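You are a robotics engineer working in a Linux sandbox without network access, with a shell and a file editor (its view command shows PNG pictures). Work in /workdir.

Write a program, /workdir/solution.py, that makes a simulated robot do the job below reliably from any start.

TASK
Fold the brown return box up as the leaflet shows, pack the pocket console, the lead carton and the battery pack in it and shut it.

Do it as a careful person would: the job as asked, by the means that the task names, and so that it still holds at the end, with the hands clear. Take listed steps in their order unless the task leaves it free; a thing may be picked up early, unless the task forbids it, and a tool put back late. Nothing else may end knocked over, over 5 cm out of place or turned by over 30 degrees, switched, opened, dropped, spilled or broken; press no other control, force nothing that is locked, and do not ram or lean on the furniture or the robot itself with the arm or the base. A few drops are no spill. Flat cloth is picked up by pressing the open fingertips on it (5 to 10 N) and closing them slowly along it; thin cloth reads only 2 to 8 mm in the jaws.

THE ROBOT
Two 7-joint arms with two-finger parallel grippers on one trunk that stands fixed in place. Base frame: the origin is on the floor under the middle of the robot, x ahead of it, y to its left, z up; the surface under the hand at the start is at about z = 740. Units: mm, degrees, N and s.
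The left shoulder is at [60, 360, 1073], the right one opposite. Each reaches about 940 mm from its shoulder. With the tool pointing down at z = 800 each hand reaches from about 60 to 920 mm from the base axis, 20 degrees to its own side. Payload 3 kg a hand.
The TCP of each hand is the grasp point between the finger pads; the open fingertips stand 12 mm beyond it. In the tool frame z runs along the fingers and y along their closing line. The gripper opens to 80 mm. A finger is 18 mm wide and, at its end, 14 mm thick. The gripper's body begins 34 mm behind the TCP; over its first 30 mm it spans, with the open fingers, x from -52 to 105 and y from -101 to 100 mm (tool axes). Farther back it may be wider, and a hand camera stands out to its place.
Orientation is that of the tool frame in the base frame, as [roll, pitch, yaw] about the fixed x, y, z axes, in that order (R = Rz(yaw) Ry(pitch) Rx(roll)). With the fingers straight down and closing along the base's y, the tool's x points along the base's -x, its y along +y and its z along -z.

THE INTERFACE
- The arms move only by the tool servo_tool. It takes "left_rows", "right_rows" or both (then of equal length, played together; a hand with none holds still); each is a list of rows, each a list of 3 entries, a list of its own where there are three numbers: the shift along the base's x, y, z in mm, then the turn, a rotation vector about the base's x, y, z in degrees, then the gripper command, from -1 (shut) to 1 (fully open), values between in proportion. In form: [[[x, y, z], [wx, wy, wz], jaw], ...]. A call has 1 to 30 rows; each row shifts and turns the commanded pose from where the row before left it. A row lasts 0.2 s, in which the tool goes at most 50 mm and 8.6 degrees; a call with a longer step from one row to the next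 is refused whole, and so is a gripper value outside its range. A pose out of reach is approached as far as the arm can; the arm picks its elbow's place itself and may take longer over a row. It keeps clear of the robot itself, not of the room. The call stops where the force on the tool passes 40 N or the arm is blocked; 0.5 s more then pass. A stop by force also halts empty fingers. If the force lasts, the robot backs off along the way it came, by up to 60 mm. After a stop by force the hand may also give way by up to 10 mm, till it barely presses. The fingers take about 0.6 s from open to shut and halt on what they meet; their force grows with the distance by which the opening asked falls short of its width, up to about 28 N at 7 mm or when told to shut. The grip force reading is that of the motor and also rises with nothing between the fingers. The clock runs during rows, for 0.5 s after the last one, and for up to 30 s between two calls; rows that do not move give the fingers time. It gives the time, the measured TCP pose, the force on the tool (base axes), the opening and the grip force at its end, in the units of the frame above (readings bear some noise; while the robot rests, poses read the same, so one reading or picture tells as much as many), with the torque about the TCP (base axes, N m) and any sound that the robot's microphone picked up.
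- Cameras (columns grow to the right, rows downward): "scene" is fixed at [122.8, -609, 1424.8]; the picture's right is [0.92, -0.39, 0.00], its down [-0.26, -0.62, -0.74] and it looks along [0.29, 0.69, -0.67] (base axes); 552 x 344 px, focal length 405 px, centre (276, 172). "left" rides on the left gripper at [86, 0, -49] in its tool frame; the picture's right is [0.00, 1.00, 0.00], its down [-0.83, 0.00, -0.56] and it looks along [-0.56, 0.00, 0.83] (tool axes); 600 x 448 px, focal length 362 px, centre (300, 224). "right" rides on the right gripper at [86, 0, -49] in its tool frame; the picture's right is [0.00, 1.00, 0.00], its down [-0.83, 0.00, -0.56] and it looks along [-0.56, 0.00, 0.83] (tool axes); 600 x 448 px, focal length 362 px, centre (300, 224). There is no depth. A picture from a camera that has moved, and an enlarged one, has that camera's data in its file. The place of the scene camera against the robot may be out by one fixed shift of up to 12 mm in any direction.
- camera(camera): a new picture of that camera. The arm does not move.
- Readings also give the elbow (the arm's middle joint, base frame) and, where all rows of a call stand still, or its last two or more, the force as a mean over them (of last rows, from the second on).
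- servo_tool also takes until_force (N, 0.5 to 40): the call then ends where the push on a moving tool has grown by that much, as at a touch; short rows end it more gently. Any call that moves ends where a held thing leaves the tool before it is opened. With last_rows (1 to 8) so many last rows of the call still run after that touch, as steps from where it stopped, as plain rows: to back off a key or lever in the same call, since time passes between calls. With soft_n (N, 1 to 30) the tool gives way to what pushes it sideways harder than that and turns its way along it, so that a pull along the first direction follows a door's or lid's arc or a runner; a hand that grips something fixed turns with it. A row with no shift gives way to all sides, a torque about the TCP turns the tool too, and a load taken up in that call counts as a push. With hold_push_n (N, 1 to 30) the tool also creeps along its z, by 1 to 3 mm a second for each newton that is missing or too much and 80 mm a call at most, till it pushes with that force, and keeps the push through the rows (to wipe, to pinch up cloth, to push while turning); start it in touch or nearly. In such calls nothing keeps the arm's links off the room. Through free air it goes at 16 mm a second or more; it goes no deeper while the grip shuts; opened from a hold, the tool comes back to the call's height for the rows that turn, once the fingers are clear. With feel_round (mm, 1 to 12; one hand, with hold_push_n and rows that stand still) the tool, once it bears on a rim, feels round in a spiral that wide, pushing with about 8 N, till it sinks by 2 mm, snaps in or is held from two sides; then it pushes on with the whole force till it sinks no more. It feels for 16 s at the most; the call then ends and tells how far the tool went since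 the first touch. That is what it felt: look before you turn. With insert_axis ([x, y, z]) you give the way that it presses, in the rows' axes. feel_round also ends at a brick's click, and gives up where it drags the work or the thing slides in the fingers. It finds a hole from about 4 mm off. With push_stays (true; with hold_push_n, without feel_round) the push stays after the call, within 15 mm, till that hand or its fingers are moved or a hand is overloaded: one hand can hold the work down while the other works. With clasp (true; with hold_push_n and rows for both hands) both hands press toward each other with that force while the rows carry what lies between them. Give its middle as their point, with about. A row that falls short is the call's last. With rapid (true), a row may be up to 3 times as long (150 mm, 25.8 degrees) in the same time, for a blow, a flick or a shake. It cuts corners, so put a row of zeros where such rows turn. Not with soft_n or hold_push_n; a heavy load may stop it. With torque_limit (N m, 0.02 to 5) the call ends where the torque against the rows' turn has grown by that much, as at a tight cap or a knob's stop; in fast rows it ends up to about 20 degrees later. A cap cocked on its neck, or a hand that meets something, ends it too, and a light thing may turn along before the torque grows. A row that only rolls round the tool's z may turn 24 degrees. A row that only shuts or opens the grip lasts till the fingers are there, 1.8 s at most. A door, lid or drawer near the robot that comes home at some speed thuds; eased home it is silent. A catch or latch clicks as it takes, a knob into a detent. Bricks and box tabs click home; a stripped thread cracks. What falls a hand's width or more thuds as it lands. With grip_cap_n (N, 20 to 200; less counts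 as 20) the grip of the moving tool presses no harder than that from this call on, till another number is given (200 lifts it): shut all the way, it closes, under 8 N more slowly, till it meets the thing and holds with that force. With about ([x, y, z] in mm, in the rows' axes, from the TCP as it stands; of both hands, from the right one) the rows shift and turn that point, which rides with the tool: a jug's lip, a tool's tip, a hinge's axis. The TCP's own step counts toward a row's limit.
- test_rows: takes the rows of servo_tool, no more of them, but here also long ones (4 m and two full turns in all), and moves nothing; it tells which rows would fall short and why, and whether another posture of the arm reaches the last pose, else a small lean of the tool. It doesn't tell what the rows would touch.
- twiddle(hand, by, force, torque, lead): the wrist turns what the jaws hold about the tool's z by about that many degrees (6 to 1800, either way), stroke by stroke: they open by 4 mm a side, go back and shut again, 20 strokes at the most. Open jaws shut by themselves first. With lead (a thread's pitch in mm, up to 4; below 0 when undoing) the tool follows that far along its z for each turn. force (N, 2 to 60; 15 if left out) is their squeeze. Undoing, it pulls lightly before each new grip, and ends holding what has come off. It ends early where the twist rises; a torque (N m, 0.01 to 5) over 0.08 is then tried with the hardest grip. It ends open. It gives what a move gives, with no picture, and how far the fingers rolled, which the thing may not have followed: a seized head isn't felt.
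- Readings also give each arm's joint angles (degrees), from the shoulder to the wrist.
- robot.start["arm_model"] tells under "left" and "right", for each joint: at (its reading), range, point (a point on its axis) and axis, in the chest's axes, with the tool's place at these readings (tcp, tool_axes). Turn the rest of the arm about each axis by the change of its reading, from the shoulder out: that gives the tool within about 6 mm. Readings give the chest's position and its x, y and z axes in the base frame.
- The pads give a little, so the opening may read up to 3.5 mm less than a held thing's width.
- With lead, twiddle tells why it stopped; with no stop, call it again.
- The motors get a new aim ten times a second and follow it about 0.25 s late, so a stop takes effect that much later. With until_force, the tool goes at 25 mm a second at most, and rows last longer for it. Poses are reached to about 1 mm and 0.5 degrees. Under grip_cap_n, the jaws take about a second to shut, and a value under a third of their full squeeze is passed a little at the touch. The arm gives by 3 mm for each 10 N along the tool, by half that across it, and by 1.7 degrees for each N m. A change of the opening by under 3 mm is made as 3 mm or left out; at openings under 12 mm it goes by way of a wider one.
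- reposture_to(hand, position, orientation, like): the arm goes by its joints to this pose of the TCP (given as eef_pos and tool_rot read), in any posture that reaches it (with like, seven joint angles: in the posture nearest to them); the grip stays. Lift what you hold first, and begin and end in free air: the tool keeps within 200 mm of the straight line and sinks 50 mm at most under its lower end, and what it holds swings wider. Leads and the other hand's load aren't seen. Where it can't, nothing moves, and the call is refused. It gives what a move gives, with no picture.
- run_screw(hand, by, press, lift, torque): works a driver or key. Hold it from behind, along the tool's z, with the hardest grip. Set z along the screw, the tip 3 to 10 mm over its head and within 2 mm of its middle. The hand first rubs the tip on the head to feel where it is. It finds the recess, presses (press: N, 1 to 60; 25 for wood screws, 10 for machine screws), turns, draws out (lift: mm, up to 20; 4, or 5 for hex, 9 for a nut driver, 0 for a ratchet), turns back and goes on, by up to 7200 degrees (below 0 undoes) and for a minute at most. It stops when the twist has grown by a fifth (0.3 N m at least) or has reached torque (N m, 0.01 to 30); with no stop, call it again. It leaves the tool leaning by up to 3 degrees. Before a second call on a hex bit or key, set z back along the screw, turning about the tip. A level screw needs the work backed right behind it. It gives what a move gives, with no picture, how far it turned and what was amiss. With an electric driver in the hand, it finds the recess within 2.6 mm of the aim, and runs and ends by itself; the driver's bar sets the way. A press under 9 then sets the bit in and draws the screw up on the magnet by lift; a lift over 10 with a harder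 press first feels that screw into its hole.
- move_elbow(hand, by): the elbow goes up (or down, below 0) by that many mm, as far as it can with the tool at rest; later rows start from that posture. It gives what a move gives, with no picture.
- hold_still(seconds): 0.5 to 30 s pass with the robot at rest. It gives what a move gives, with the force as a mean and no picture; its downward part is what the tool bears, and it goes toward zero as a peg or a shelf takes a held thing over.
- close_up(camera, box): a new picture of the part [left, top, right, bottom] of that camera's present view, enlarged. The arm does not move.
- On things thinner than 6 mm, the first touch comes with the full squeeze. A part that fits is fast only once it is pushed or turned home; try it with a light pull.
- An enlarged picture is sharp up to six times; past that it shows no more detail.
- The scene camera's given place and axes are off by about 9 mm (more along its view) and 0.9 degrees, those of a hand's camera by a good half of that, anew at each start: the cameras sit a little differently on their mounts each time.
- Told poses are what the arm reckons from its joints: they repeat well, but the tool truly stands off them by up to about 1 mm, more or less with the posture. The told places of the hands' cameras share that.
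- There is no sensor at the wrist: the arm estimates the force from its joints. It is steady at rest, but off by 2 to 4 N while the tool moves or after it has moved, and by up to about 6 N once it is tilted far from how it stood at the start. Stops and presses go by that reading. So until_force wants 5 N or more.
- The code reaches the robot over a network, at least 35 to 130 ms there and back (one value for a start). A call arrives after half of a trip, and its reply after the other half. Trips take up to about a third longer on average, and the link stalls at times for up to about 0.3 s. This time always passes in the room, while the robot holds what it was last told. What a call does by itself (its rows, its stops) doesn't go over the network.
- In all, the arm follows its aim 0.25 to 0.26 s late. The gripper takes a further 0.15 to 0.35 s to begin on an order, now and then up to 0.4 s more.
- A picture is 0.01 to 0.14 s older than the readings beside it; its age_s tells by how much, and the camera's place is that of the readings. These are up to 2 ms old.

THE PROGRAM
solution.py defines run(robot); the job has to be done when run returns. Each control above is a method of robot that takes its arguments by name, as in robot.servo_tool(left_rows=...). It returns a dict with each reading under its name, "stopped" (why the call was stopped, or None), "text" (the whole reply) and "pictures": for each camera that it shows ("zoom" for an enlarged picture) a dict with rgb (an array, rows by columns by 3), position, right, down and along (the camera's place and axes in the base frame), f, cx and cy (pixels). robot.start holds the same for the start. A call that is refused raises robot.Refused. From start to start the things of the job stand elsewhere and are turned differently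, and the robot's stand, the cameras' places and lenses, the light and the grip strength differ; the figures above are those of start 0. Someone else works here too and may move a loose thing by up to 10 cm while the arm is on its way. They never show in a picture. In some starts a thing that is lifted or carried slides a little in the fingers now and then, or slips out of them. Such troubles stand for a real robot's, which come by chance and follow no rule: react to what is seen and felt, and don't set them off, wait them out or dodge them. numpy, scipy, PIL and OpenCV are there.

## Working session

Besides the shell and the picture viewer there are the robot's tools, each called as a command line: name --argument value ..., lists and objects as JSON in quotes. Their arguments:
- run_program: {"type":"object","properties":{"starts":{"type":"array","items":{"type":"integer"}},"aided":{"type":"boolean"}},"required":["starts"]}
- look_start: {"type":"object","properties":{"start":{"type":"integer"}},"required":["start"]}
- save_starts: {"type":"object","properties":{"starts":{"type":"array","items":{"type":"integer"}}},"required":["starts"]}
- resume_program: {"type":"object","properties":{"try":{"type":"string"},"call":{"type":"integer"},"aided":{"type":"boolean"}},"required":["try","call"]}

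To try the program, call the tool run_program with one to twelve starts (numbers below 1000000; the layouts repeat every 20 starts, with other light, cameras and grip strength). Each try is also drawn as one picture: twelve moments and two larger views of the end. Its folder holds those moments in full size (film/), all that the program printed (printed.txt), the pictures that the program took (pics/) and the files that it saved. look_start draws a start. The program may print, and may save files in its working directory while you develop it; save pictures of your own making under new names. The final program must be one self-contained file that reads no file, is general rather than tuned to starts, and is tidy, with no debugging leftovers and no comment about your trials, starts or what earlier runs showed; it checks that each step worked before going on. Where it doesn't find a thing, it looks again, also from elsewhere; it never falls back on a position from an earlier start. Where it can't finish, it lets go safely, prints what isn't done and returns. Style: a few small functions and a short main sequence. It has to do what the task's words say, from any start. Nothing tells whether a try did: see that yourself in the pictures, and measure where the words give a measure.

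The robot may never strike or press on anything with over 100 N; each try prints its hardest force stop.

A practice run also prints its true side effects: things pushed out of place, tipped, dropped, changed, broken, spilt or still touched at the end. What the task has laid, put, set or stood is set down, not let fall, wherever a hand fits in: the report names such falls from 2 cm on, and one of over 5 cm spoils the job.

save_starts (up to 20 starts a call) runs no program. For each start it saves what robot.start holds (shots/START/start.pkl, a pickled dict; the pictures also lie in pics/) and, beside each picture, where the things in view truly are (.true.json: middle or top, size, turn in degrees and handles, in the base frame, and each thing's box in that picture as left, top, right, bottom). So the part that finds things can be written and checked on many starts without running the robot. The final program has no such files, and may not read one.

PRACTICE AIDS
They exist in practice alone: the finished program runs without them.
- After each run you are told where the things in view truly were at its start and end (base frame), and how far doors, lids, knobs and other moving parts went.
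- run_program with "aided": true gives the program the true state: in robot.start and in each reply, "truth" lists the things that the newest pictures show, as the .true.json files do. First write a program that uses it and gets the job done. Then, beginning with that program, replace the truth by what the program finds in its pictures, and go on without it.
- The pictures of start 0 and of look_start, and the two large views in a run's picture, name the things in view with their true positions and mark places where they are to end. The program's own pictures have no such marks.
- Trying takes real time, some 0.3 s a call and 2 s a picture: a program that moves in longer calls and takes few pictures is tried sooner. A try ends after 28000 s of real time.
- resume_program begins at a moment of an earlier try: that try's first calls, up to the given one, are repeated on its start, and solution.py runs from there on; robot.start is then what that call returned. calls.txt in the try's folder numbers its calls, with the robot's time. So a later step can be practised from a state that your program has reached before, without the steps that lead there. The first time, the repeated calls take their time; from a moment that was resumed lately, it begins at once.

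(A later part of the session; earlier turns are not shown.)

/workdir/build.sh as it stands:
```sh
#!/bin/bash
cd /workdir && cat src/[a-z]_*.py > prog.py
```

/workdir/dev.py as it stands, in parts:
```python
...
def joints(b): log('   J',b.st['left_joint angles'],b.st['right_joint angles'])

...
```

run_program --starts '[13,14,15,16]' --aided true

```text
start 13: the program ran to its end; ended at 932 s after 464 calls; force stops 0; side effects: none; picture: runs/105_start13/film.png
truly, at the start (base frame, mm): brown return box middle [461.0, 250.0, 741.0], turned 5.0 degrees; pocket console middle [452.0, -111.0, 757.0], turned -144.0 degrees; brown return box inside top [460.0, 252.0, 743.0], turned 5.0 degrees; lead carton middle [501.0, -187.0, 758.0], turned -151.0 degrees; battery pack middle [547.0, -258.0, 756.0], turned -141.0 degrees; brown return box right side middle [582.0, 260.0, 741.0], turned to 0.0 degrees (shut 90.0, open 0.0); brown return box front wall middle [469.0, 148.0, 741.0], turned to -0.0 degrees (shut 90.0, open 0.0); brown return box right front ear middle [591.0, 158.0, 741.0], turned to -0.0 degrees (shut 90.0, open 0.0); brown return box back wall middle [452.0, 352.0, 741.0], turned to -0.0 degrees (shut 90.0, open 0.0); brown return box right back ear middle [574.0, 362.0, 741.0], turned to 0.0 degrees (shut 90.0, open 0.0); brown return box wall top middle [472.0, 119.0, 741.0], turned to -0.0 degrees (shut 90.0, open 0.0); brown return box inner wall middle [474.0, 91.0, 741.0], turned to -0.0 degrees (shut 90.0, open 0.0); brown return box left side middle [339.0, 240.0, 741.0], turned to 0.0 degrees (shut 90.0, open 0.0); brown return box left front ear middle [348.0, 138.0, 741.0], turned to -0.0 degrees (shut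 90.0, open 0.0); brown return box left back ear middle [330.0, 341.0, 741.0], turned to 0.0 degrees (shut 90.0, open 0.0); brown return box lid middle [444.0, 449.0, 741.0], turned to 0.0 degrees (shut 90.0, open 0.0)
truly, at the end (base frame, mm): brown return box middle [464.0, 166.0, 741.0], turned 5.0 degrees; brown return box inside top [464.0, 168.0, 743.0], turned 5.0 degrees; brown return box wall top middle [471.0, 93.0, 793.0], turned to 89.9 degrees (shut 90.0, open 0.0); brown return box lid middle [463.0, 173.0, 790.0], turned to 94.2 degrees (shut 90.0, open 0.0); brown return box front wall middle [471.0, 89.0, 767.0], turned to 89.4 degrees (shut 90.0, open 0.0); brown return box inner wall middle [470.0, 96.0, 767.0], turned to 89.3 degrees (shut 90.0, open 0.0); brown return box lid flap middle [470.0, 101.0, 767.0], turned to 85.5 degrees (shut 90.0, open 0.0); brown return box back wall middle [457.0, 243.0, 767.0], turned to 87.6 degrees (shut 90.0, open 0.0); order board middle [496.0, -179.0, 744.0], turned -147.0 degrees; brown return box left lid wing middle [373.0, 162.0, 771.0], turned to 91.9 degrees (shut 90.0, open 0.0); brown return box right lid wing middle [555.0, 179.0, 771.0], turned to 90.1 degrees (shut 90.0, open 0.0); brown return box left side middle [368.0, 157.0, 767.0], turned to 89.7 degrees (shut 90.0, open 0.0); brown return box right side middle [560.0, 175.0, 767.0], turned to 89.6 degrees (shut 90.0, open 0.0); yellow cloth middle [749.0, -263.0, 766.0], its own corners [[750.0, -281.0, 741.0], [741.0, -158.0, 741.0], [727.0, -343.0, 755.0], [770.0, -377.0, 741.0]], 20% lying open; box leaflet middle [842.0, 175.0, 873.0], turned -80.0 degrees
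truly, parts that move: brown return box right side turns from 90 (shut) to 0 (open) degrees: 0 at the start, 0 to 153.9 on the way, 89.6 at the end; brown return box front wall turns from 90 (shut) to 0 (open) degrees: -0 at the start, -0.7 to 90.6 on the way, 89.4 at the end; brown return box right front ear turns from 90 (shut) to 0 (open) degrees: -0 at the start, -56.1 to 145.5 on the way, 89.6 at the end; brown return box back wall turns from 90 (shut) to 0 (open) degrees: -0 at the start, -2.2 to 90.5 on the way, 87.6 at the end; brown return box right back ear turns from 90 (shut) to 0 (open) degrees: 0 at the start, -54.7 to 145 on the way, 89.5 at the end; brown return box wall top turns from 90 (shut) to 0 (open) degrees: -0 at the start, -0.2 to 91.8 on the way, 89.9 at the end; brown return box inner wall turns from 90 (shut) to 0 (open) degrees: -0 at the start, -0 to 110.3 on the way, 89.3 at the end; brown return box left side turns from 90 (shut) to 0 (open) degrees: 0 at the start, 0 to 146.4 on the way, 89.7 at the end

start 14: the program ran to its end; ended at 958 s after 478 calls; force stops 0; side effects: none; picture: runs/105_start14/film.png
truly, at the start (base frame, mm): brown return box middle [445.0, 69.0, 741.0], turned 27.0 degrees; pocket console middle [549.0, -270.0, 757.0], turned -177.0 degrees; brown return box inside top [444.0, 71.0, 743.0], turned 27.0 degrees; lead carton middle [549.0, -360.0, 758.0], turned 176.0 degrees; battery pack middle [549.0, -445.0, 756.0], turned -174.0 degrees; box leaflet middle [731.0, 131.0, 873.0], turned -87.0 degrees; order board middle [549.0, -350.0, 744.0], turned -180.0 degrees; brown return box right front ear middle [600.0, 32.0, 741.0], turned to -0.0 degrees (shut 90.0, open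 0.0); brown return box right side middle [554.0, 124.0, 741.0], turned to 0.0 degrees (shut 90.0, open 0.0); brown return box wall top middle [504.0, -48.0, 741.0], turned to -0.0 degrees (shut 90.0, open 0.0); brown return box front wall middle [491.0, -22.0, 741.0], turned to -0.0 degrees (shut 90.0, open 0.0); brown return box inner wall middle [517.0, -73.0, 741.0], turned to -0.0 degrees (shut 90.0, open 0.0); brown return box right back ear middle [508.0, 215.0, 741.0], turned to 0.0 degrees (shut 90.0, open 0.0); yellow cloth middle [749.0, -413.0, 766.0], its own corners [[750.0, -431.0, 741.0], [741.0, -308.0, 741.0], [727.0, -493.0, 755.0], [770.0, -527.0, 741.0]], 20% lying open; brown return box left front ear middle [382.0, -77.0, 741.0], turned to -0.0 degrees (shut 90.0, open 0.0); red power lead middle [577.0, -624.0, 743.0]
truly, at the end (base frame, mm): brown return box inside top [433.0, -19.0, 743.0], turned 5.0 degrees; brown return box wall top middle [440.0, -94.0, 792.0], turned to 94.7 degrees (shut 90.0, open 0.0); brown return box lid middle [432.0, -14.0, 790.0], turned to 94.2 degrees (shut 90.0, open 0.0); brown return box front wall middle [440.0, -97.0, 767.0], turned to 89.5 degrees (shut 90.0, open 0.0); brown return box inner wall middle [439.0, -90.0, 767.0], turned to 84.5 degrees (shut 90.0, open 0.0); brown return box lid flap middle [439.0, -86.0, 767.0], turned to 85.5 degrees (shut 90.0, open 0.0); brown return box back wall middle [426.0, 57.0, 767.0], turned to 87.6 degrees (shut 90.0, open 0.0); brown return box left lid wing middle [341.0, -24.0, 771.0], turned to 91.1 degrees (shut 90.0, open 0.0); brown return box right lid wing middle [524.0, -8.0, 771.0], turned to 90.3 degrees (shut 90.0, open 0.0); brown return box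 left side middle [337.0, -29.0, 767.0], turned to 89.8 degrees (shut 90.0, open 0.0); brown return box right side middle [529.0, -12.0, 767.0], turned to 89.8 degrees (shut 90.0, open 0.0); order board middle [549.0, -350.0, 744.0], turned -180.0 degrees; box leaflet middle [742.0, 130.0, 873.0], turned -89.0 degrees; yellow cloth middle [749.0, -413.0, 766.0], its own corners [[750.0, -431.0, 741.0], [741.0, -308.0, 741.0], [727.0, -493.0, 755.0], [770.0, -527.0, 741.0]], 20% lying open
truly, parts that move: brown return box right front ear turns from 90 (shut) to 0 (open) degrees: -0 at the start, -57.7 to 144.7 on the way, 89.6 at the end; brown return box right side turns from 90 (shut) to 0 (open) degrees: 0 at the start, 0 to 154.4 on the way, 89.8 at the end; brown return box wall top turns from 90 (shut) to 0 (open) degrees: -0 at the start, -0.2 to 94.7 on the way, 94.7 at the end; brown return box front wall turns from 90 (shut) to 0 (open) degrees: -0 at the start, -0.4 to 90.5 on the way, 89.5 at the end; brown return box inner wall turns from 90 (shut) to 0 (open) degrees: -0 at the start, -0 to 105.2 on the way, 84.5 at the end; brown return box right back ear turns from 90 (shut) to 0 (open) degrees: 0 at the start, -55.3 to 145.1 on the way, 89.5 at the end; brown return box left front ear turns from 90 (shut) to 0 (open) degrees: -0 at the start, -28.2 to 145.4 on the way, 89.6 at the end; brown return box back wall turns from 90 (shut) to 0 (open) degrees: -0 at the start, -1.2 to 90.5 on the way, 87.6 at the end

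start 15: the program ran to its end; ended at 1024 s after 507 calls; force stops 0; side effects: none; picture: runs/105_start15/film.png
truly, at the start (base frame, mm): brown return box middle [538.0, 144.0, 741.0], turned -20.0 degrees; pocket console middle [462.0, -156.0, 757.0], turned -109.0 degrees; brown return box inside top [539.0, 145.0, 743.0], turned -20.0 degrees; lead carton middle [545.0, -189.0, 758.0], turned -116.0 degrees; battery pack middle [624.0, -221.0, 756.0], turned -106.0 degrees; brown return box back wall middle [573.0, 240.0, 741.0], turned to -0.0 degrees (shut 90.0, open 0.0); brown return box right back ear middle [688.0, 197.0, 741.0], turned to 0.0 degrees (shut 90.0, open 0.0); brown return box lid middle [607.0, 331.0, 741.0], turned to 0.0 degrees (shut 90.0, open 0.0); brown return box right lid wing middle [713.0, 295.0, 741.0], turned to 0.0 degrees (shut 90.0, open 0.0); box leaflet middle [845.0, 230.0, 873.0], turned -90.0 degrees; brown return box right side middle [653.0, 102.0, 741.0], turned to 0.0 degrees (shut 90.0, open 0.0); order board middle [536.0, -186.0, 744.0], turned -112.0 degrees; yellow cloth middle [799.0, -313.0, 766.0], its own corners [[800.0, -331.0, 741.0], [791.0, -208.0, 741.0], [777.0, -393.0, 755.0], [820.0, -427.0, 741.0]], 20% lying open; brown return box left back ear middle [459.0, 281.0, 741.0], turned to 0.0 degrees (shut 90.0, open 0.0); brown return box left lid wing middle [503.0, 372.0, 741.0], turned to 0.0 degrees (shut 90.0, open 0.0); brown return box lid flap middle [639.0, 418.0, 741.0], turned to 0.0 degrees (shut 90.0, open 0.0)
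truly, at the end (base frame, mm): brown return box middle [502.0, 137.0, 741.0], turned 5.0 degrees; brown return box wall top middle [509.0, 64.0, 793.0], turned to 89.8 degrees (shut 90.0, open 0.0); brown return box lid middle [501.0, 145.0, 791.0], turned to 93.4 degrees (shut 90.0, open 0.0); brown return box front wall middle [509.0, 61.0, 767.0], turned to 89.4 degrees (shut 90.0, open 0.0); brown return box inner wall middle [508.0, 68.0, 767.0], turned to 89.4 degrees (shut 90.0, open 0.0); brown return box lid flap middle [508.0, 73.0, 769.0], turned to 86.3 degrees (shut 90.0, open 0.0); order board middle [536.0, -186.0, 744.0], turned -112.0 degrees; brown return box back wall middle [494.0, 215.0, 767.0], turned to 87.6 degrees (shut 90.0, open 0.0); brown return box left lid wing middle [410.0, 133.0, 772.0], turned to 91.0 degrees (shut 90.0, open 0.0); brown return box right lid wing middle [593.0, 150.0, 772.0], turned to 89.9 degrees (shut 90.0, open 0.0); brown return box left side middle [406.0, 128.0, 767.0], turned to 89.4 degrees (shut 90.0, open 0.0); brown return box right side middle [598.0, 147.0, 767.0], turned to 89.4 degrees (shut 90.0, open 0.0); box leaflet middle [845.0, 230.0, 873.0], turned -90.0 degrees; yellow cloth middle [799.0, -313.0, 766.0], its own corners [[800.0, -331.0, 741.0], [791.0, -208.0, 741.0], [777.0, -393.0, 755.0], [820.0, -427.0, 741.0]], 20% lying open
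truly, parts that move: brown return box back wall turns from 90 (shut) to 0 (open) degrees: -0 at the start, -1.4 to 90.5 on the way, 87.6 at the end; brown return box right back ear turns from 90 (shut) to 0 (open) degrees: 0 at the start, -55.3 to 145.5 on the way, 89.5 at the end; brown return box lid turns from 90 (shut) to 0 (open) degrees: 0 at the start, -0.2 to 93.4 on the way, 93.4 at the end; brown return box right lid wing turns from 90 (shut) to 0 (open) degrees: 0 at the start, 0 to 159.1 on the way, 89.9 at the end; brown return box right side turns from 90 (shut) to 0 (open) degrees: 0 at the start, 0 to 154.2 on the way, 89.4 at the end; brown return box left back ear turns from 90 (shut) to 0 (open) degrees: 0 at the start, -27.7 to 145.3 on the way, 89.4 at the end; brown return box left lid wing turns from 90 (shut) to 0 (open) degrees: 0 at the start, 0 to 155.6 on the way, 91 at the end; brown return box lid flap turns from 90 (shut) to 0 (open) degrees: 0 at the start, 0 to 112.8 on the way, 86.3 at the end

start 16: the program ran to its end; ended at 933 s after 461 calls; force stops 0; side effects: none; picture: runs/105_start16/film.png
truly, at the start (base frame, mm): brown return box middle [474.0, 181.0, 741.0], turned 23.0 degrees; pocket console middle [527.0, -152.0, 757.0], turned -179.0 degrees; brown return box inside top [474.0, 182.0, 743.0], turned 23.0 degrees; lead carton middle [525.0, -242.0, 758.0], turned 174.0 degrees; battery pack middle [522.0, -327.0, 756.0], turned -176.0 degrees; box leaflet middle [805.0, 169.0, 873.0], turned -75.0 degrees; brown return box right side middle [586.0, 229.0, 741.0], turned to 0.0 degrees (shut 90.0, open 0.0); brown return box right front ear middle [627.0, 135.0, 741.0], turned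 to -0.0 degrees (shut 90.0, open 0.0); brown return box right back ear middle [546.0, 323.0, 741.0], turned to 0.0 degrees (shut 90.0, open 0.0); yellow cloth middle [749.0, -314.0, 766.0], its own corners [[750.0, -332.0, 741.0], [741.0, -208.0, 741.0], [727.0, -393.0, 755.0], [770.0, -427.0, 741.0]], 20% lying open; order board middle [525.0, -232.0, 744.0], turned 178.0 degrees; brown return box front wall middle [515.0, 87.0, 741.0], turned to -0.0 degrees (shut 90.0, open 0.0); brown return box back wall middle [434.0, 274.0, 741.0], turned to -0.0 degrees (shut 90.0, open 0.0); brown return box wall top middle [527.0, 60.0, 741.0], turned to -0.0 degrees (shut 90.0, open 0.0); brown return box right lid wing middle [496.0, 411.0, 741.0], turned to 0.0 degrees (shut 90.0, open 0.0); brown return box inner wall middle [538.0, 34.0, 741.0], turned to -0.0 degrees (shut 90.0, open 0.0)
truly, at the end (base frame, mm): brown return box middle [466.0, 118.0, 741.0], turned 5.0 degrees; brown return box inside top [466.0, 120.0, 743.0], turned 5.0 degrees; brown return box wall top middle [472.0, 45.0, 792.0], turned to 94.8 degrees (shut 90.0, open 0.0); brown return box lid middle [465.0, 125.0, 790.0], turned to 94.1 degrees (shut 90.0, open 0.0); brown return box front wall middle [472.0, 42.0, 767.0], turned to 89.5 degrees (shut 90.0, open 0.0); brown return box inner wall middle [472.0, 49.0, 767.0], turned to 84.4 degrees (shut 90.0, open 0.0); brown return box lid flap middle [471.0, 53.0, 767.0], turned to 85.6 degrees (shut 90.0, open 0.0); brown return box back wall middle [460.0, 196.0, 767.0], turned to 87.6 degrees (shut 90.0, open 0.0); brown return box left lid wing middle [374.0, 115.0, 771.0], turned to 90.9 degrees (shut 90.0, open 0.0); order board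 middle [525.0, -232.0, 744.0], turned 178.0 degrees; brown return box right lid wing middle [557.0, 130.0, 771.0], turned to 89.8 degrees (shut 90.0, open 0.0); brown return box left side middle [370.0, 110.0, 767.0], turned to 89.9 degrees (shut 90.0, open 0.0); brown return box right side middle [562.0, 126.0, 767.0], turned to 89.8 degrees (shut 90.0, open 0.0); box leaflet middle [805.0, 169.0, 873.0], turned -75.0 degrees; yellow cloth middle [749.0, -314.0, 766.0], its own corners [[750.0, -332.0, 741.0], [741.0, -208.0, 741.0], [727.0, -393.0, 755.0], [770.0, -427.0, 741.0]], 20% lying open
truly, parts that move: brown return box right side turns from 90 (shut) to 0 (open) degrees: 0 at the start, 0 to 154.2 on the way, 89.8 at the end; brown return box right front ear turns from 90 (shut) to 0 (open) degrees: -0 at the start, -56.9 to 144.7 on the way, 89.6 at the end; brown return box right back ear turns from 90 (shut) to 0 (open) degrees: 0 at the start, -55.4 to 145.1 on the way, 89.5 at the end; brown return box front wall turns from 90 (shut) to 0 (open) degrees: -0 at the start, -0.7 to 90.5 on the way, 89.5 at the end; brown return box back wall turns from 90 (shut) to 0 (open) degrees: -0 at the start, -1.7 to 90.5 on the way, 87.6 at the end; brown return box wall top turns from 90 (shut) to 0 (open) degrees: -0 at the start, -0.1 to 94.8 on the way, 94.8 at the end; brown return box right lid wing turns from 90 (shut) to 0 (open) degrees: 0 at the start, 0 to 160.5 on the way, 89.8 at the end; brown return box inner wall turns from 90 (shut) to 0 (open) degrees: -0 at the start, -0 to 109.5 on the way, 84.4 at the end
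```

```bash
cd /workdir; ./ll 4
```

```text
#### 105_start13
|=0 @0|#21 (462,250,5) 
=1 @21|#31 (493,260,-4) 
=2 @31|#52 ns=33|#73 ns=24 fs=34|#92 fs=91|#110 ns=86
=3 @110|#131 |#151 
=4 @151|#168 ns=84 top=31(21) inner=3(14)| #182 r:left-tool <>|#211 F33 ns=89 front=89 top=92(88) inner=87(92)
=5 @211|#221 (453,169,3) err[3.4 0.2 0.2] 
=6 @221|#251 err[ 3.9 -0.1  0.5] flap=56
=7 @251|#272 err[3.9 0.3 0.1] |#298 err[3.9 0.1 0.4] fw=32|#318 err[3.4 0.6 0.4] fw=92|#335 err[3.4 0.2 0.3] nw=93 fw=90
=8 @335|#358 err[4.2 0.1 0.2] back=30 lid=19 flap=35(39)
=9 @358|#363 err[3.7 0.9 0.2] |#381 err[3.4 0.7 0.1] |#400 err[3.5 0.8 0.1] | #410 r:left-tool <pack:1073/<genexpr>:1073/set_down:1043>|PRINT Looking again: a move was stopped: stopped in row 14 (right hand): the held thing left the|#419 err[3.7 0.6 0.1] |#436 err[3.6 0.6 0.1] 
=10 @436|#464 err[3.9 1.  0.2] back=88 lid=94(106) flap=86
=11 @464|
#### 105_start14
|=0 @0|#20 (444,69,27) 
=1 @20|#29 (406,-9,3) |#38 (387,-11,-3) 
=2 @38|#61 ns=32|#82 ns=16 fs=35|#99 fs=91|#117 ns=88
=3 @117|#139 |#161 
=4 @161|#180 ns=84(89) top=29(15)|#224 F37 ns=90 front=90 top=94(88) inner=85(92)
=5 @224|#234 (428,-15,3) 
=6 @234| #252 l:the arm was blocked (arm near the other arm) <fold_flap:916/pry_up:696>| #253 l:the arm was blocked (arm near the other arm) <fold_flap:916/pry_up:696>| #254 l:the arm was blocked (arm near the other arm) <fold_flap:916/pry_up:696>|PRINT Looking again: a move was stopped: stopped in row 3 (left hand): the arm was blocked (arm |#264 flap=12|#284 flap=56
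=7 @284|#307 |#333 fw=33| #341 MOVED  leaflet (10,-1,0)|#354 fw=93|#370 nw=92 fw=90
=8 @370|#392 fs=89 back=35 lid=9 flap=38
=9 @392|#397 |#414 |#430 |#446 
=10 @446|#478 back=88 lid=94(90) flap=86
=11 @478|
#### 105_start15
|=0 @0|#21 (538,143,-20) 
=1 @21|#30 (514,176,-9) |#38 
=2 @38|#58 ns=32|#79 ns=19 fs=33|#99 fs=91|#117 ns=87
=3 @117|#137 |#156 
=4 @156|#174 ns=84(88) top=29(16) inner=3(15)|#219 F33 ns=90 front=90 top=93(88) inner=86(92)
=5 @219|#228 (493,141,3) 
=6 @228|#258 flap=56
=7 @258|#282 |#307 |#332 fw=9|#356 fw=34|#377 fw=94|#393 nw=92 fw=90
=8 @393|#417 fs=89 top=90 inner=89 back=31 lid=20 flap=33
=9 @417|#424 |#443 |#461 |#479 
=10 @479|#507 back=88 lid=93(107) flap=86
=11 @507|
#### 105_start16
|=0 @0|#20 (474,180,24) 
=1 @20|#29 (472,118,1) |#38 |#46 
=2 @46|#69 ns=31|#92 ns=20 fs=34|#110 fs=91|#127 ns=87
=3 @127|#147 |#166 
=4 @166|#182 top=31(20)|#224 ns=90 front=90 top=92(88) inner=87(92)
=5 @224|#233 (458,122,3) 
=6 @233|#262 flap=55
=7 @262|#283 |#309 fw=34|#330 fw=95|#348 nw=92 fw=90
=8 @348|#371 back=34 lid=12 flap=36
=9 @371|#376 |#395 |#413 |#431 
=10 @431|#461 top=95(88) inner=84(92) back=88 lid=94(111) flap=86
=11 @461|
```

```bash
cd /workdir; sed -n 1043p prog.py; python3 - <<'E'
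import json
def show(run,a,b,j=False):
    for l in open(f'runs/{run}/joints.txt'):
        r=json.loads(l)
        if a<=r[0]<=b: print(r[0],r[1][:6],r[2].split('/')[-1][:-1],*([[round(x) for x in q] for q in r[3:]] if j else []))
show('105_start14',336,343); show('105_start14',249,253,True); show('105_start13',406,413)
E
python3 tmp/arm.py 15 runs/105_start14 2>&1 | head -20; cat tmp/arm.py | head -50
```

```text
    arms.travel(height=84, carrying=True, right=raised(shifted(pose, gap=0), 84))
336 move_e <lift_elbow:268
337 servo_ <pin:651
338 servo_ <pin:651
339 servo_ <pin:652
340 servo_ <pin:652
341 servo_ <overbend:702
342 move_e lift_elbow:268
343 servo_ touch_down:672
249 servo_ pry_up:694 [16, 10, -5, 166, 13, 8, 1] [38, 46, 18, 108, 54, 10, 83] [193, 330, 1370] [267, -167, 1236]
250 servo_ touch_down:672 [12, 15, -1, 165, 17, 4, -2] [38, 46, 18, 108, 54, 10, 83] [219, 327, 1356] [267, -167, 1236]
251 servo_ touch_down:673 [12, 16, 0, 164, 17, 3, -2] [38, 46, 18, 108, 54, 10, 83] [225, 326, 1353] [267, -167, 1236]
252 servo_ pry_up:696 [13, 17, 0, 164, 17, 3, 0] [38, 46, 18, 108, 54, 10, 83] [226, 321, 1352] [267, -167, 1236]
253 servo_ pry_up:696 [13, 17, 0, 164, 17, 3, 0] [38, 46, 18, 108, 54, 10, 83] [227, 322, 1351] [267, -167, 1236]
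406 servo_ pick:1033
407 servo_ pick:1034
408 servo_ pick:1036
409 servo_ give_way:260
410 servo_ set_down:1043
411 servo_ let_go:1194
412 servo_ let_go:1195
413 servo_ let_go:1194
Traceback (most recent call last):
  File "/workdir/tmp/arm.py", line 28, in <module>
    rows=[json.loads(l) for l in open(f'/workdir/runs/{run}/joints.txt')]; print('##',run)
                                 ~~~~^^^^^^^^^^^^^^^^^^^^^^^^^^^^^^^^^^^
FileNotFoundError: [Errno 2] No such file or directory: '/workdir/runs/runs/105_start14/joints.txt'
"""capsule clearances from joints.txt"""
import sys,pickle,json,glob; sys.path.insert(0,'/workdir')
from prog import *
np.set_printoptions(precision=0,suppress=True,linewidth=200)
ST=pickle.load(open('/workdir/shots/5/start.pkl','rb'))
def chain(hand,q):
    m=ST['arm_model'][hand]; R=np.eye(3); t=np.zeros(3); P=[];A=[]
    for p,a,d in zip(np.array(m['point']),np.array(m['axis']),np.array(q)-np.array(m['at'])):
        P.append(R@p+t+[0,0,1073]); A.append(R@a); o=turn(a*d); t=R@(p-o@p)+t; R=R@o
    return np.array(P),np.array(A),R@m['tcp']+t+[0,0,1073],R@np.array(m['tool_axes']).T
def balls(hand,q):
    P,A,p,R=chain(hand,q); out=[]; A[4]*=SIDE[hand]
    def cap(name,a,b,r): out.extend((name,a+(b-a)*k,r) for k in np.linspace(0,1,int(np.linalg.norm(b-a)/25)+2))
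    cap('upper',P[1],P[2],62); cap('elbow',P[3]-55*A[3],P[3]+55*A[3],60)
    e=P[5]+384*A[4]; cap('fore',e,e-150*A[4],58); cap('fore',e-150*A[4],P[5],40)
    cap('fore',e-200*A[4]+70*A[5],P[5]+80*A[5],32); cap('wrist',P[5]+75*A[5],P[5]-10*A[5],50)
    z=R[:,2]; cap('flange',p-250*z,p-130*z,46); cap('hand',p-65*z-78*R[:,1],p-65*z+78*R[:,1],27); cap('cam',p-70*z,p-72*z+88*R[:,0],22)
    return [o[0] for o in out],np.array([o[1] for o in out]),np.array([o[2] for o in out])
def gap(ql,qr):
    nl,pl,rl=balls('left',ql); nr,pr,rr=balls('right',qr)
    d=np.linalg.norm(pl[:,None]-pr,axis=2)-rl[:,None]-rr; i,j=np.unravel_index(d.argmin(),d.shape); k=(pl[:,1]+rl).argmax()
    return d[i,j],nl[i]+'-'+nr[j],pl[k,1]+rl[k],nl[k]
def swivel(hand,q):
    P,A,p,R=chain(hand,q); r=(P[5]-P[1])[:2]; e=(P[3]-P[1])[:2]; return (r[0]*e[1]-r[1]*e[0])/np.linalg.norm(r)
I=lambda x:'('+','.join(f'{v:.0f}' for v in x)+')'
if __name__=='__main__':
    for run in sys.argv[2:]:
        rows=[json.loads(l) for l in open(f'/workdir/runs/{run}/joints.txt')]; print('##',run)
        res=[]
        for a,b in zip([rows[0]]+rows,rows):
            g=[gap(*(np.array(a[i])*(1-k)+np.array(b[i])*k for i in (3,4))) for k in ((1,.75,.5,.25) if np.abs(np.subtract(a[3:5],b[3:5])).max()>12 else (1,))]
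            res.append((b,min(g),max(g,key=lambda x:x[2])))
        if sys.argv[1]=='all':
            for b,g,w in res: print(b[0],b[1][:6],b[2][-32:],I(b[3]),I(b[4]),f'sw {swivel("left",b[3]):.0f} {swivel("right",b[4]):.0f} gap {g[0]:.0f} {g[1]} y {w[2]:.0f} {w[3]}')
        else:
            seen={}
            for b,g,w in sorted(res,key=lambda r:r[1][0]):
                if g[0]<float(sys.argv[1]) and g[1] not in('hand-hand','cam-hand','hand-cam','cam-cam') and not seen.get(b[2][:14]): seen[b[2][:14]]=1; print(' ',b[0],b[2][:44],f'{g[0]:.0f} {g[1]} sw {swivel("left",b[3]):.0f} {swivel("right",b[4]):.0f}')
            b,g,w=max(res,key=lambda r:r[2][2]); print('  ymax',f'{w[2]:.0f} {w[3]}',b[0],b[2][:40],'elbow moves',sum(r[1]=='move_elbow' for r in rows),'repostures',sum(r[1]=='reposture_to' for r in rows),'max swivel',*[f'{max(abs(swivel(h,r[3+i])) for r in rows):.0f}' for i,h in enumerate(HANDS)])
```

```bash
cd /workdir && ls && ./build.sh && wc -l prog.py src/*.py && cat solution.py
```

```text
__pycache__
build.sh
dev.py
harness.py
l
l2
ll
pics
pm
prog.py
runs
shots
solution.py
src
start0
tmp
  1224 prog.py
   125 src/a_geometry.py
   171 src/b_arms.py
   165 src/c_seeing.py
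   191 src/d_job.py
   315 src/e_folding.py
   202 src/f_packing.py
    55 src/g_main.py
  2448 total
import sys; sys.path.insert(0,'/workdir')
from harness import *
def run(robot): play(robot)
```

```bash
cd /workdir && cat src/a_geometry.py src/b_arms.py
```

```text
"""Folds the brown return box, packs the console, the carton and the battery in it and shuts it.

Lengths are in mm, angles in degrees. The box frame has its origin on the table under the middle of
the base: u runs along the front wall, away from the robot, v towards the lid and z up.
"""
from collections import namedtuple
from contextlib import contextmanager, suppress

import cv2
import numpy as np
from scipy import ndimage, optimize
from scipy.spatial.transform import Rotation

TABLE = 740.0
WRIST = 207.0  # from the TCP back to the wrist
HANDS = ("left", "right")
SIDE = {"left": 1, "right": -1}
OTHER = {"left": "right", "right": "left"}
Pose = namedtuple("Pose", "p R gap")


class Trouble(Exception):
    """A step did not work."""


# ---------------------------------------------------------------- geometry

def unit(angle):
    return np.array([np.cos(np.radians(angle)), np.sin(np.radians(angle))])


def turn(vector):
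    return cv2.Rodrigues(np.radians(np.asarray(vector, float)))[0]


def turn_between(start, end):
    return Rotation.from_matrix(end @ start.T).as_rotvec(degrees=True)


def wrap(angle, period=360):
    return (angle + period / 2) % period - period / 2


def tool(heading=180, lean=0, roll=0):
    """Fingers down, camera towards heading; the hand leans away from the camera and rolls sideways."""
    return turn([0, 0, heading]) @ turn([roll, 0, 0]) @ turn([0, -lean, 0]) @ np.diag([1.0, -1, -1])


def put(point, R, gap, part=(0, 0, 12)):
    """The pose that brings a part of the hand (in tool axes; the fingertips' middle) to a point."""
    return Pose(np.asarray(point, float) - R @ np.asarray(part, float), R, gap)


def shifted(pose, by=(0, 0, 0), gap=None):
    return Pose(pose.p + by, pose.R, pose.gap if gap is None else gap)


def raised(pose, height):
    return shifted(pose, (0, 0, max(height - pose.p[2], 0)))


def to_base(place, points):
    """Points of a frame on the table at place (x, y, yaw), in the base frame."""
    return np.asarray(points, float) @ turn([0, 0, place[2]]).T + [place[0], place[1], TABLE]


def to_frame(place, points):
    return (np.asarray(points, float) - [place[0], place[1], TABLE]) @ turn([0, 0, place[2]])


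def block(xs, ys, zs):
    return np.array([[(x, y, z) for x, y in ((xs[0], ys[0]), (xs[1], ys[0]), (xs[1], ys[1]), (xs[0], ys[1]))]
                     for z in zs], float)


# ---------------------------------------------------------------- the box

def strip(half, v0, v1, end=None):
    return [(-half, v0), (half, v0), (end or half, v1), (-(end or half), v1)]


def make_panels():
    """Name -> (parent, a point of the crease, its axis, outline on the flat blank)."""
    panels = {
        "base": (None, (0, 0), (1, 0), strip(96.5, -76.5, 76.5)),
        "front": ("base", (0, -76.5), (-1, 0), strip(98, -76.5, -127.5)),
        "top": ("front", (0, -127.5), (-1, 0), strip(94, -127.5, -134.5)),
        "inner": ("top", (0, -134.5), (-1, 0), strip(94, -134.5, -183, 91.5)),
        "back": ("base", (0, 76.5), (1, 0), strip(96.5, 76.5, 127.5)),
        "lid": ("back", (0, 127.5), (1, 0), strip(93, 127.5, 270.5)),
        "flap": ("lid", (0, 270.5), (1, 0), strip(87.5, 270.5, 314.5, 75.5)),
    }
    for name, s in (("near", -1), ("far", 1)):
        def mirrored(points, t=1):
            return [(s * u, t * v) for u, v in points]
        panels[name + " tab"] = ("inner", (0, -183), (-1, 0), mirrored([(36, -183), (71, -183), (71, -186), (36, -186)]))
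        panels[name + " side"] = ("base", (s * 96.5, 0), (0, -s), mirrored([(96.5, -73), (148, -73), (148, 73), (96.5, 73)]))
        panels[name + " wing"] = ("lid", (s * 91.5, 0), (0, -s), mirrored(
            [(91.5, 133), (103, 137), (116, 148), (135.5, 181), (135.5, 249), (91.5, 265.5)]))
        for end, t in (("front", -1), ("back", 1)):
            panels[f"{name} {end} ear"] = (name + " side", (0, t * 73), (t, 0), mirrored(
                [(99, 73), (146, 73), (146, 113), (136, 132.7), (99, 132.7)], t))
    return panels


PANELS = make_panels()
PLACE = ("x", "y", "yaw")


def place_of(state):
    return np.array([state[key] for key in PLACE])


def box_solids(state):
    """Both faces of every panel in the base frame, for a state of place and crease angles."""
    frames, solids = {None: (np.eye(3), np.zeros(3))}, []
    for name, (parent, point, axis, outline) in PANELS.items():
        R, shift = frames[parent]
        own, pivot = turn(np.array([*axis, 0]) * state.get(name, 0)), np.array([*point, 1.5])
        frames[name] = R, shift = R @ own, R @ (pivot - own @ pivot) + shift
        faces = np.array([[(u, v, z) for u, v in outline] for z in (0, 3)])
        solids.append(to_base(place_of(state), faces @ R.T + shift))
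    return solids


# ---------------------------------------------------------------- the arms

class Arms:
    """Moves the hands through poses that are given in a frame on the table (self.place)."""

    def __init__(self, robot):
        self.robot, self.now, self.heard = robot, robot.start, ""
        self.place = np.zeros(3)
        self.aim = {hand: self.measured(hand) for hand in HANDS}
        self.shoulders = {hand: np.add(self.now["arm_model"][hand]["point"][0], self.now["chest position"]) for hand in HANDS}

    def measured(self, hand):
        R = Rotation.from_euler("xyz", self.now[hand + "_tool_rot"], degrees=True).as_matrix()
        return Pose(np.array(self.now[hand + "_eef_pos"], float), R, self.opening(hand))

    def opening(self, hand):
        return self.now[hand + "_opening"]

    def local(self, pose):
        return Pose(to_frame(self.place, pose.p), turn([0, 0, -self.place[2]]) @ pose.R, pose.gap)

    def world(self, pose):
        return Pose(to_base(self.place, pose.p), turn([0, 0, self.place[2]]) @ pose.R, pose.gap)

    def at(self, hand):
        return self.local(self.measured(hand))

    def aimed(self, hand):
        return self.local(self.aim[hand])

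    def force(self, hand):
        return np.array(self.now[hand + "_force"]) @ turn([0, 0, self.place[2]])

    def note(self, reply):
        self.now = reply
        self.heard += str(reply.get("heard") or "")

    def resync(self, hand):
        self.aim[hand] = self.measured(hand)._replace(gap=self.aim[hand].gap)

    def steps(self, hand, path, mm, deg):
        """The path, cut into base frame poses that lie a row apart."""
        last, poses = self.aim[hand], []
        for goal in map(self.world, path):
            shift, spin = goal.p - last.p, turn_between(last.R, goal.R)
            count = int(max(np.linalg.norm(shift) / mm, np.linalg.norm(spin) / deg)) + 1
            poses += [Pose(last.p + shift * k, turn(spin * k) @ last.R, goal.gap) for k in np.arange(1, count + 1) / count]
            last = goal
        return poses

    def rows(self, hand, poses):
        rows = []
        for pose in poses:
            last, self.aim[hand] = self.aim[hand], pose
            rows.append([(pose.p - last.p).tolist(), turn_between(last.R, pose.R).tolist(),
                         float(np.clip(pose.gap / 40 - 1, -1, 1))])
        return rows

    def move(self, mm=40, deg=8, left=(), right=(), carrying=False, **options):
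        """Plays the hands' paths together. False if a touch that was asked for ended them.

        Slow work in touch goes on after a jolt, such as a fingertip gets as it skims the table."""
        jolts = 2 if mm < 7 and "until_force" not in options else 0
        paths = {hand: self.steps(hand, path, mm, deg) for hand, path in zip(HANDS, (left, right)) if len(path)}
        while any(paths.values()):
            count = min(30, max(map(len, paths.values())))
            parts = {hand: (poses + (poses[-1:] or [self.aim[hand]]) * count)[:count] for hand, poses in paths.items()}
            self.note(self.robot.servo_tool(**{hand + "_rows": self.rows(hand, parts[hand]) for hand in parts}, **options))
            stop = self.now["stopped"]
            if stop and (not carrying if "held thing" in stop else jolts > 0):
                paths, jolts = self.remainder(paths, parts), jolts - 1
                continue
            short = [hand for hand in parts if f"{hand} hand out of reach" in self.now["text"]]
            for hand in HANDS if stop else short:
                self.resync(hand)
            if stop and "until_force" in options:
                return False
            if stop or short:
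                raise Trouble(f"a move was stopped: {stop}" if stop else f"the {short[0]} hand fell short")
            paths = {hand: poses[count:] for hand, poses in paths.items()}
        return True

    def remainder(self, paths, parts):
        """What is left of the paths after a jolt, or card that sprang out of the jaws, has ended a call."""
        done = np.argmin(sum(np.linalg.norm([pose.p - self.measured(hand).p for pose in parts[hand]], axis=1)
                             for hand in parts))
        rest = {hand: paths.get(hand, [])[done:] or [self.aim[hand]] for hand in HANDS}
        for hand in HANDS:
            self.resync(hand)
        return {hand: self.steps(hand, [self.local(poses[0])], 2, 4) + poses[1:] for hand, poses in rest.items()}

    def go(self, hand, *path, **options):
        return self.move(**{hand: path}, **options)

    def travel(self, height=115, carrying=False, **goals):
        """Up to a height, across and down to the goals. A hand turns on its own side of the other,
        and comes nearer only when the other has left."""
        paths = {}
        for hand in set(HANDS) - set(goals):
            self.give_way(hand, goals[OTHER[hand]])
        for hand, goal in goals.items():
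            start, end = raised(self.aimed(hand), height), raised(goal, height)
            spin, side = np.linalg.norm(turn_between(start.R, end.R)), SIDE[hand]
            paths[hand] = [start, end, goal]
            if spin > 40:
                fence = side * self.aimed(OTHER[hand]).p[1] + 270
                if len(goals) == 2:
                    fence = (fence + side * start.p[1]) / 2
                spot = (start.p + end.p) / 2
                spot[1] = side * max(side * spot[1], fence)
                spot[0] += max(450 - to_base(self.place, spot)[0], 0)
                turns = [start.R] * int(side * start.p[1] < fence) + [tool()] * int(spin > 140) + [end.R]
                paths[hand][1:1] = [Pose(spot, R, end.gap) for R in turns]
        if len(goals) == 2:
            inward = {hand: SIDE[hand] * (path[-3].p[1] - path[-1].p[1]) > 0 for hand, path in paths.items()}
            self.move(**{hand: path[:-1 - inward[hand]] for hand, path in paths.items()})
            paths = {hand: path[-2:] for hand, path in paths.items()}
        self.move(carrying=carrying, **{hand: path + path[-1:] for hand, path in paths.items()})
        for hand in goals:
            self.lift_elbow(hand)
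        self.trim(carrying, **goals)

    def trim(self, carrying=False, **goals):
        """Touches shift the robot's commanded pose a little; in free air this takes the error out."""
        for hand in goals:
            self.resync(hand)
        off = {hand: [goal] for hand, goal in goals.items() if np.linalg.norm(goal.p - self.at(hand).p) > 1}
        self.move(carrying=carrying, **off)

    def give_way(self, hand, goal):
        """Moves an idle hand aside from the other's goal."""
        idle, side = self.aimed(hand), SIDE[hand]
        lack = min(side * goal.p[1] + 290, 430) - side * idle.p[1]
        if idle.p[2] > 150 and lack > 0:
            self.go(hand, shifted(idle, (0, side * lack, 0)))

    def lift_elbow(self, hand):
        """Raises an elbow that has swung out sideways, towards a wall or the other arm."""
        pose, shoulder = self.measured(hand), self.shoulders[hand]
        reach, elbow = (pose.p - WRIST * pose.R[:, 2] - shoulder)[:2], (self.now[hand + "_elbow"] - shoulder)[:2]
        if abs(reach[0] * elbow[1] - reach[1] * elbow[0]) > 70 * np.linalg.norm(reach):
            with suppress(self.robot.Refused):
                self.note(self.robot.move_elbow(hand=hand, by=150))

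    def untwist(self, hand):
        """Brings an arm whose shoulder joints have wound up back to a plain posture; the hand is in free air."""
        first, _, third = self.now[hand + "_joint angles"][:3]
        if abs(third) > 25:
            pose = self.aim[hand]
            with suppress(self.robot.Refused):
                self.note(self.robot.reposture_to(
                    hand=hand, position=pose.p.tolist(), like=[float(np.clip(first + third, -30, 70)), 10, 0, 130, 0, 50, 20],
                    orientation=Rotation.from_matrix(pose.R).as_euler("xyz", degrees=True).tolist()))
                self.resync(hand)

    def press(self, hand, pose, force, mm=3):
        """Aims ever deeper under a pose that just touches, till the hand bears down with this force."""
        idle = self.force(hand)[2]
        for depth in (6, 8, 11, 14, 17):
            self.go(hand, shifted(pose, (0, 0, -depth)), mm=mm)
            if self.force(hand)[2] - idle > force:
                return

    def grip(self, hand, gap, **options):
        self.go(hand, shifted(self.aimed(hand), gap=gap), mm=5, **options)
        return self.opening(hand)

    def wait(self, seconds):
        self.note(self.robot.hold_still(seconds=seconds))
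```

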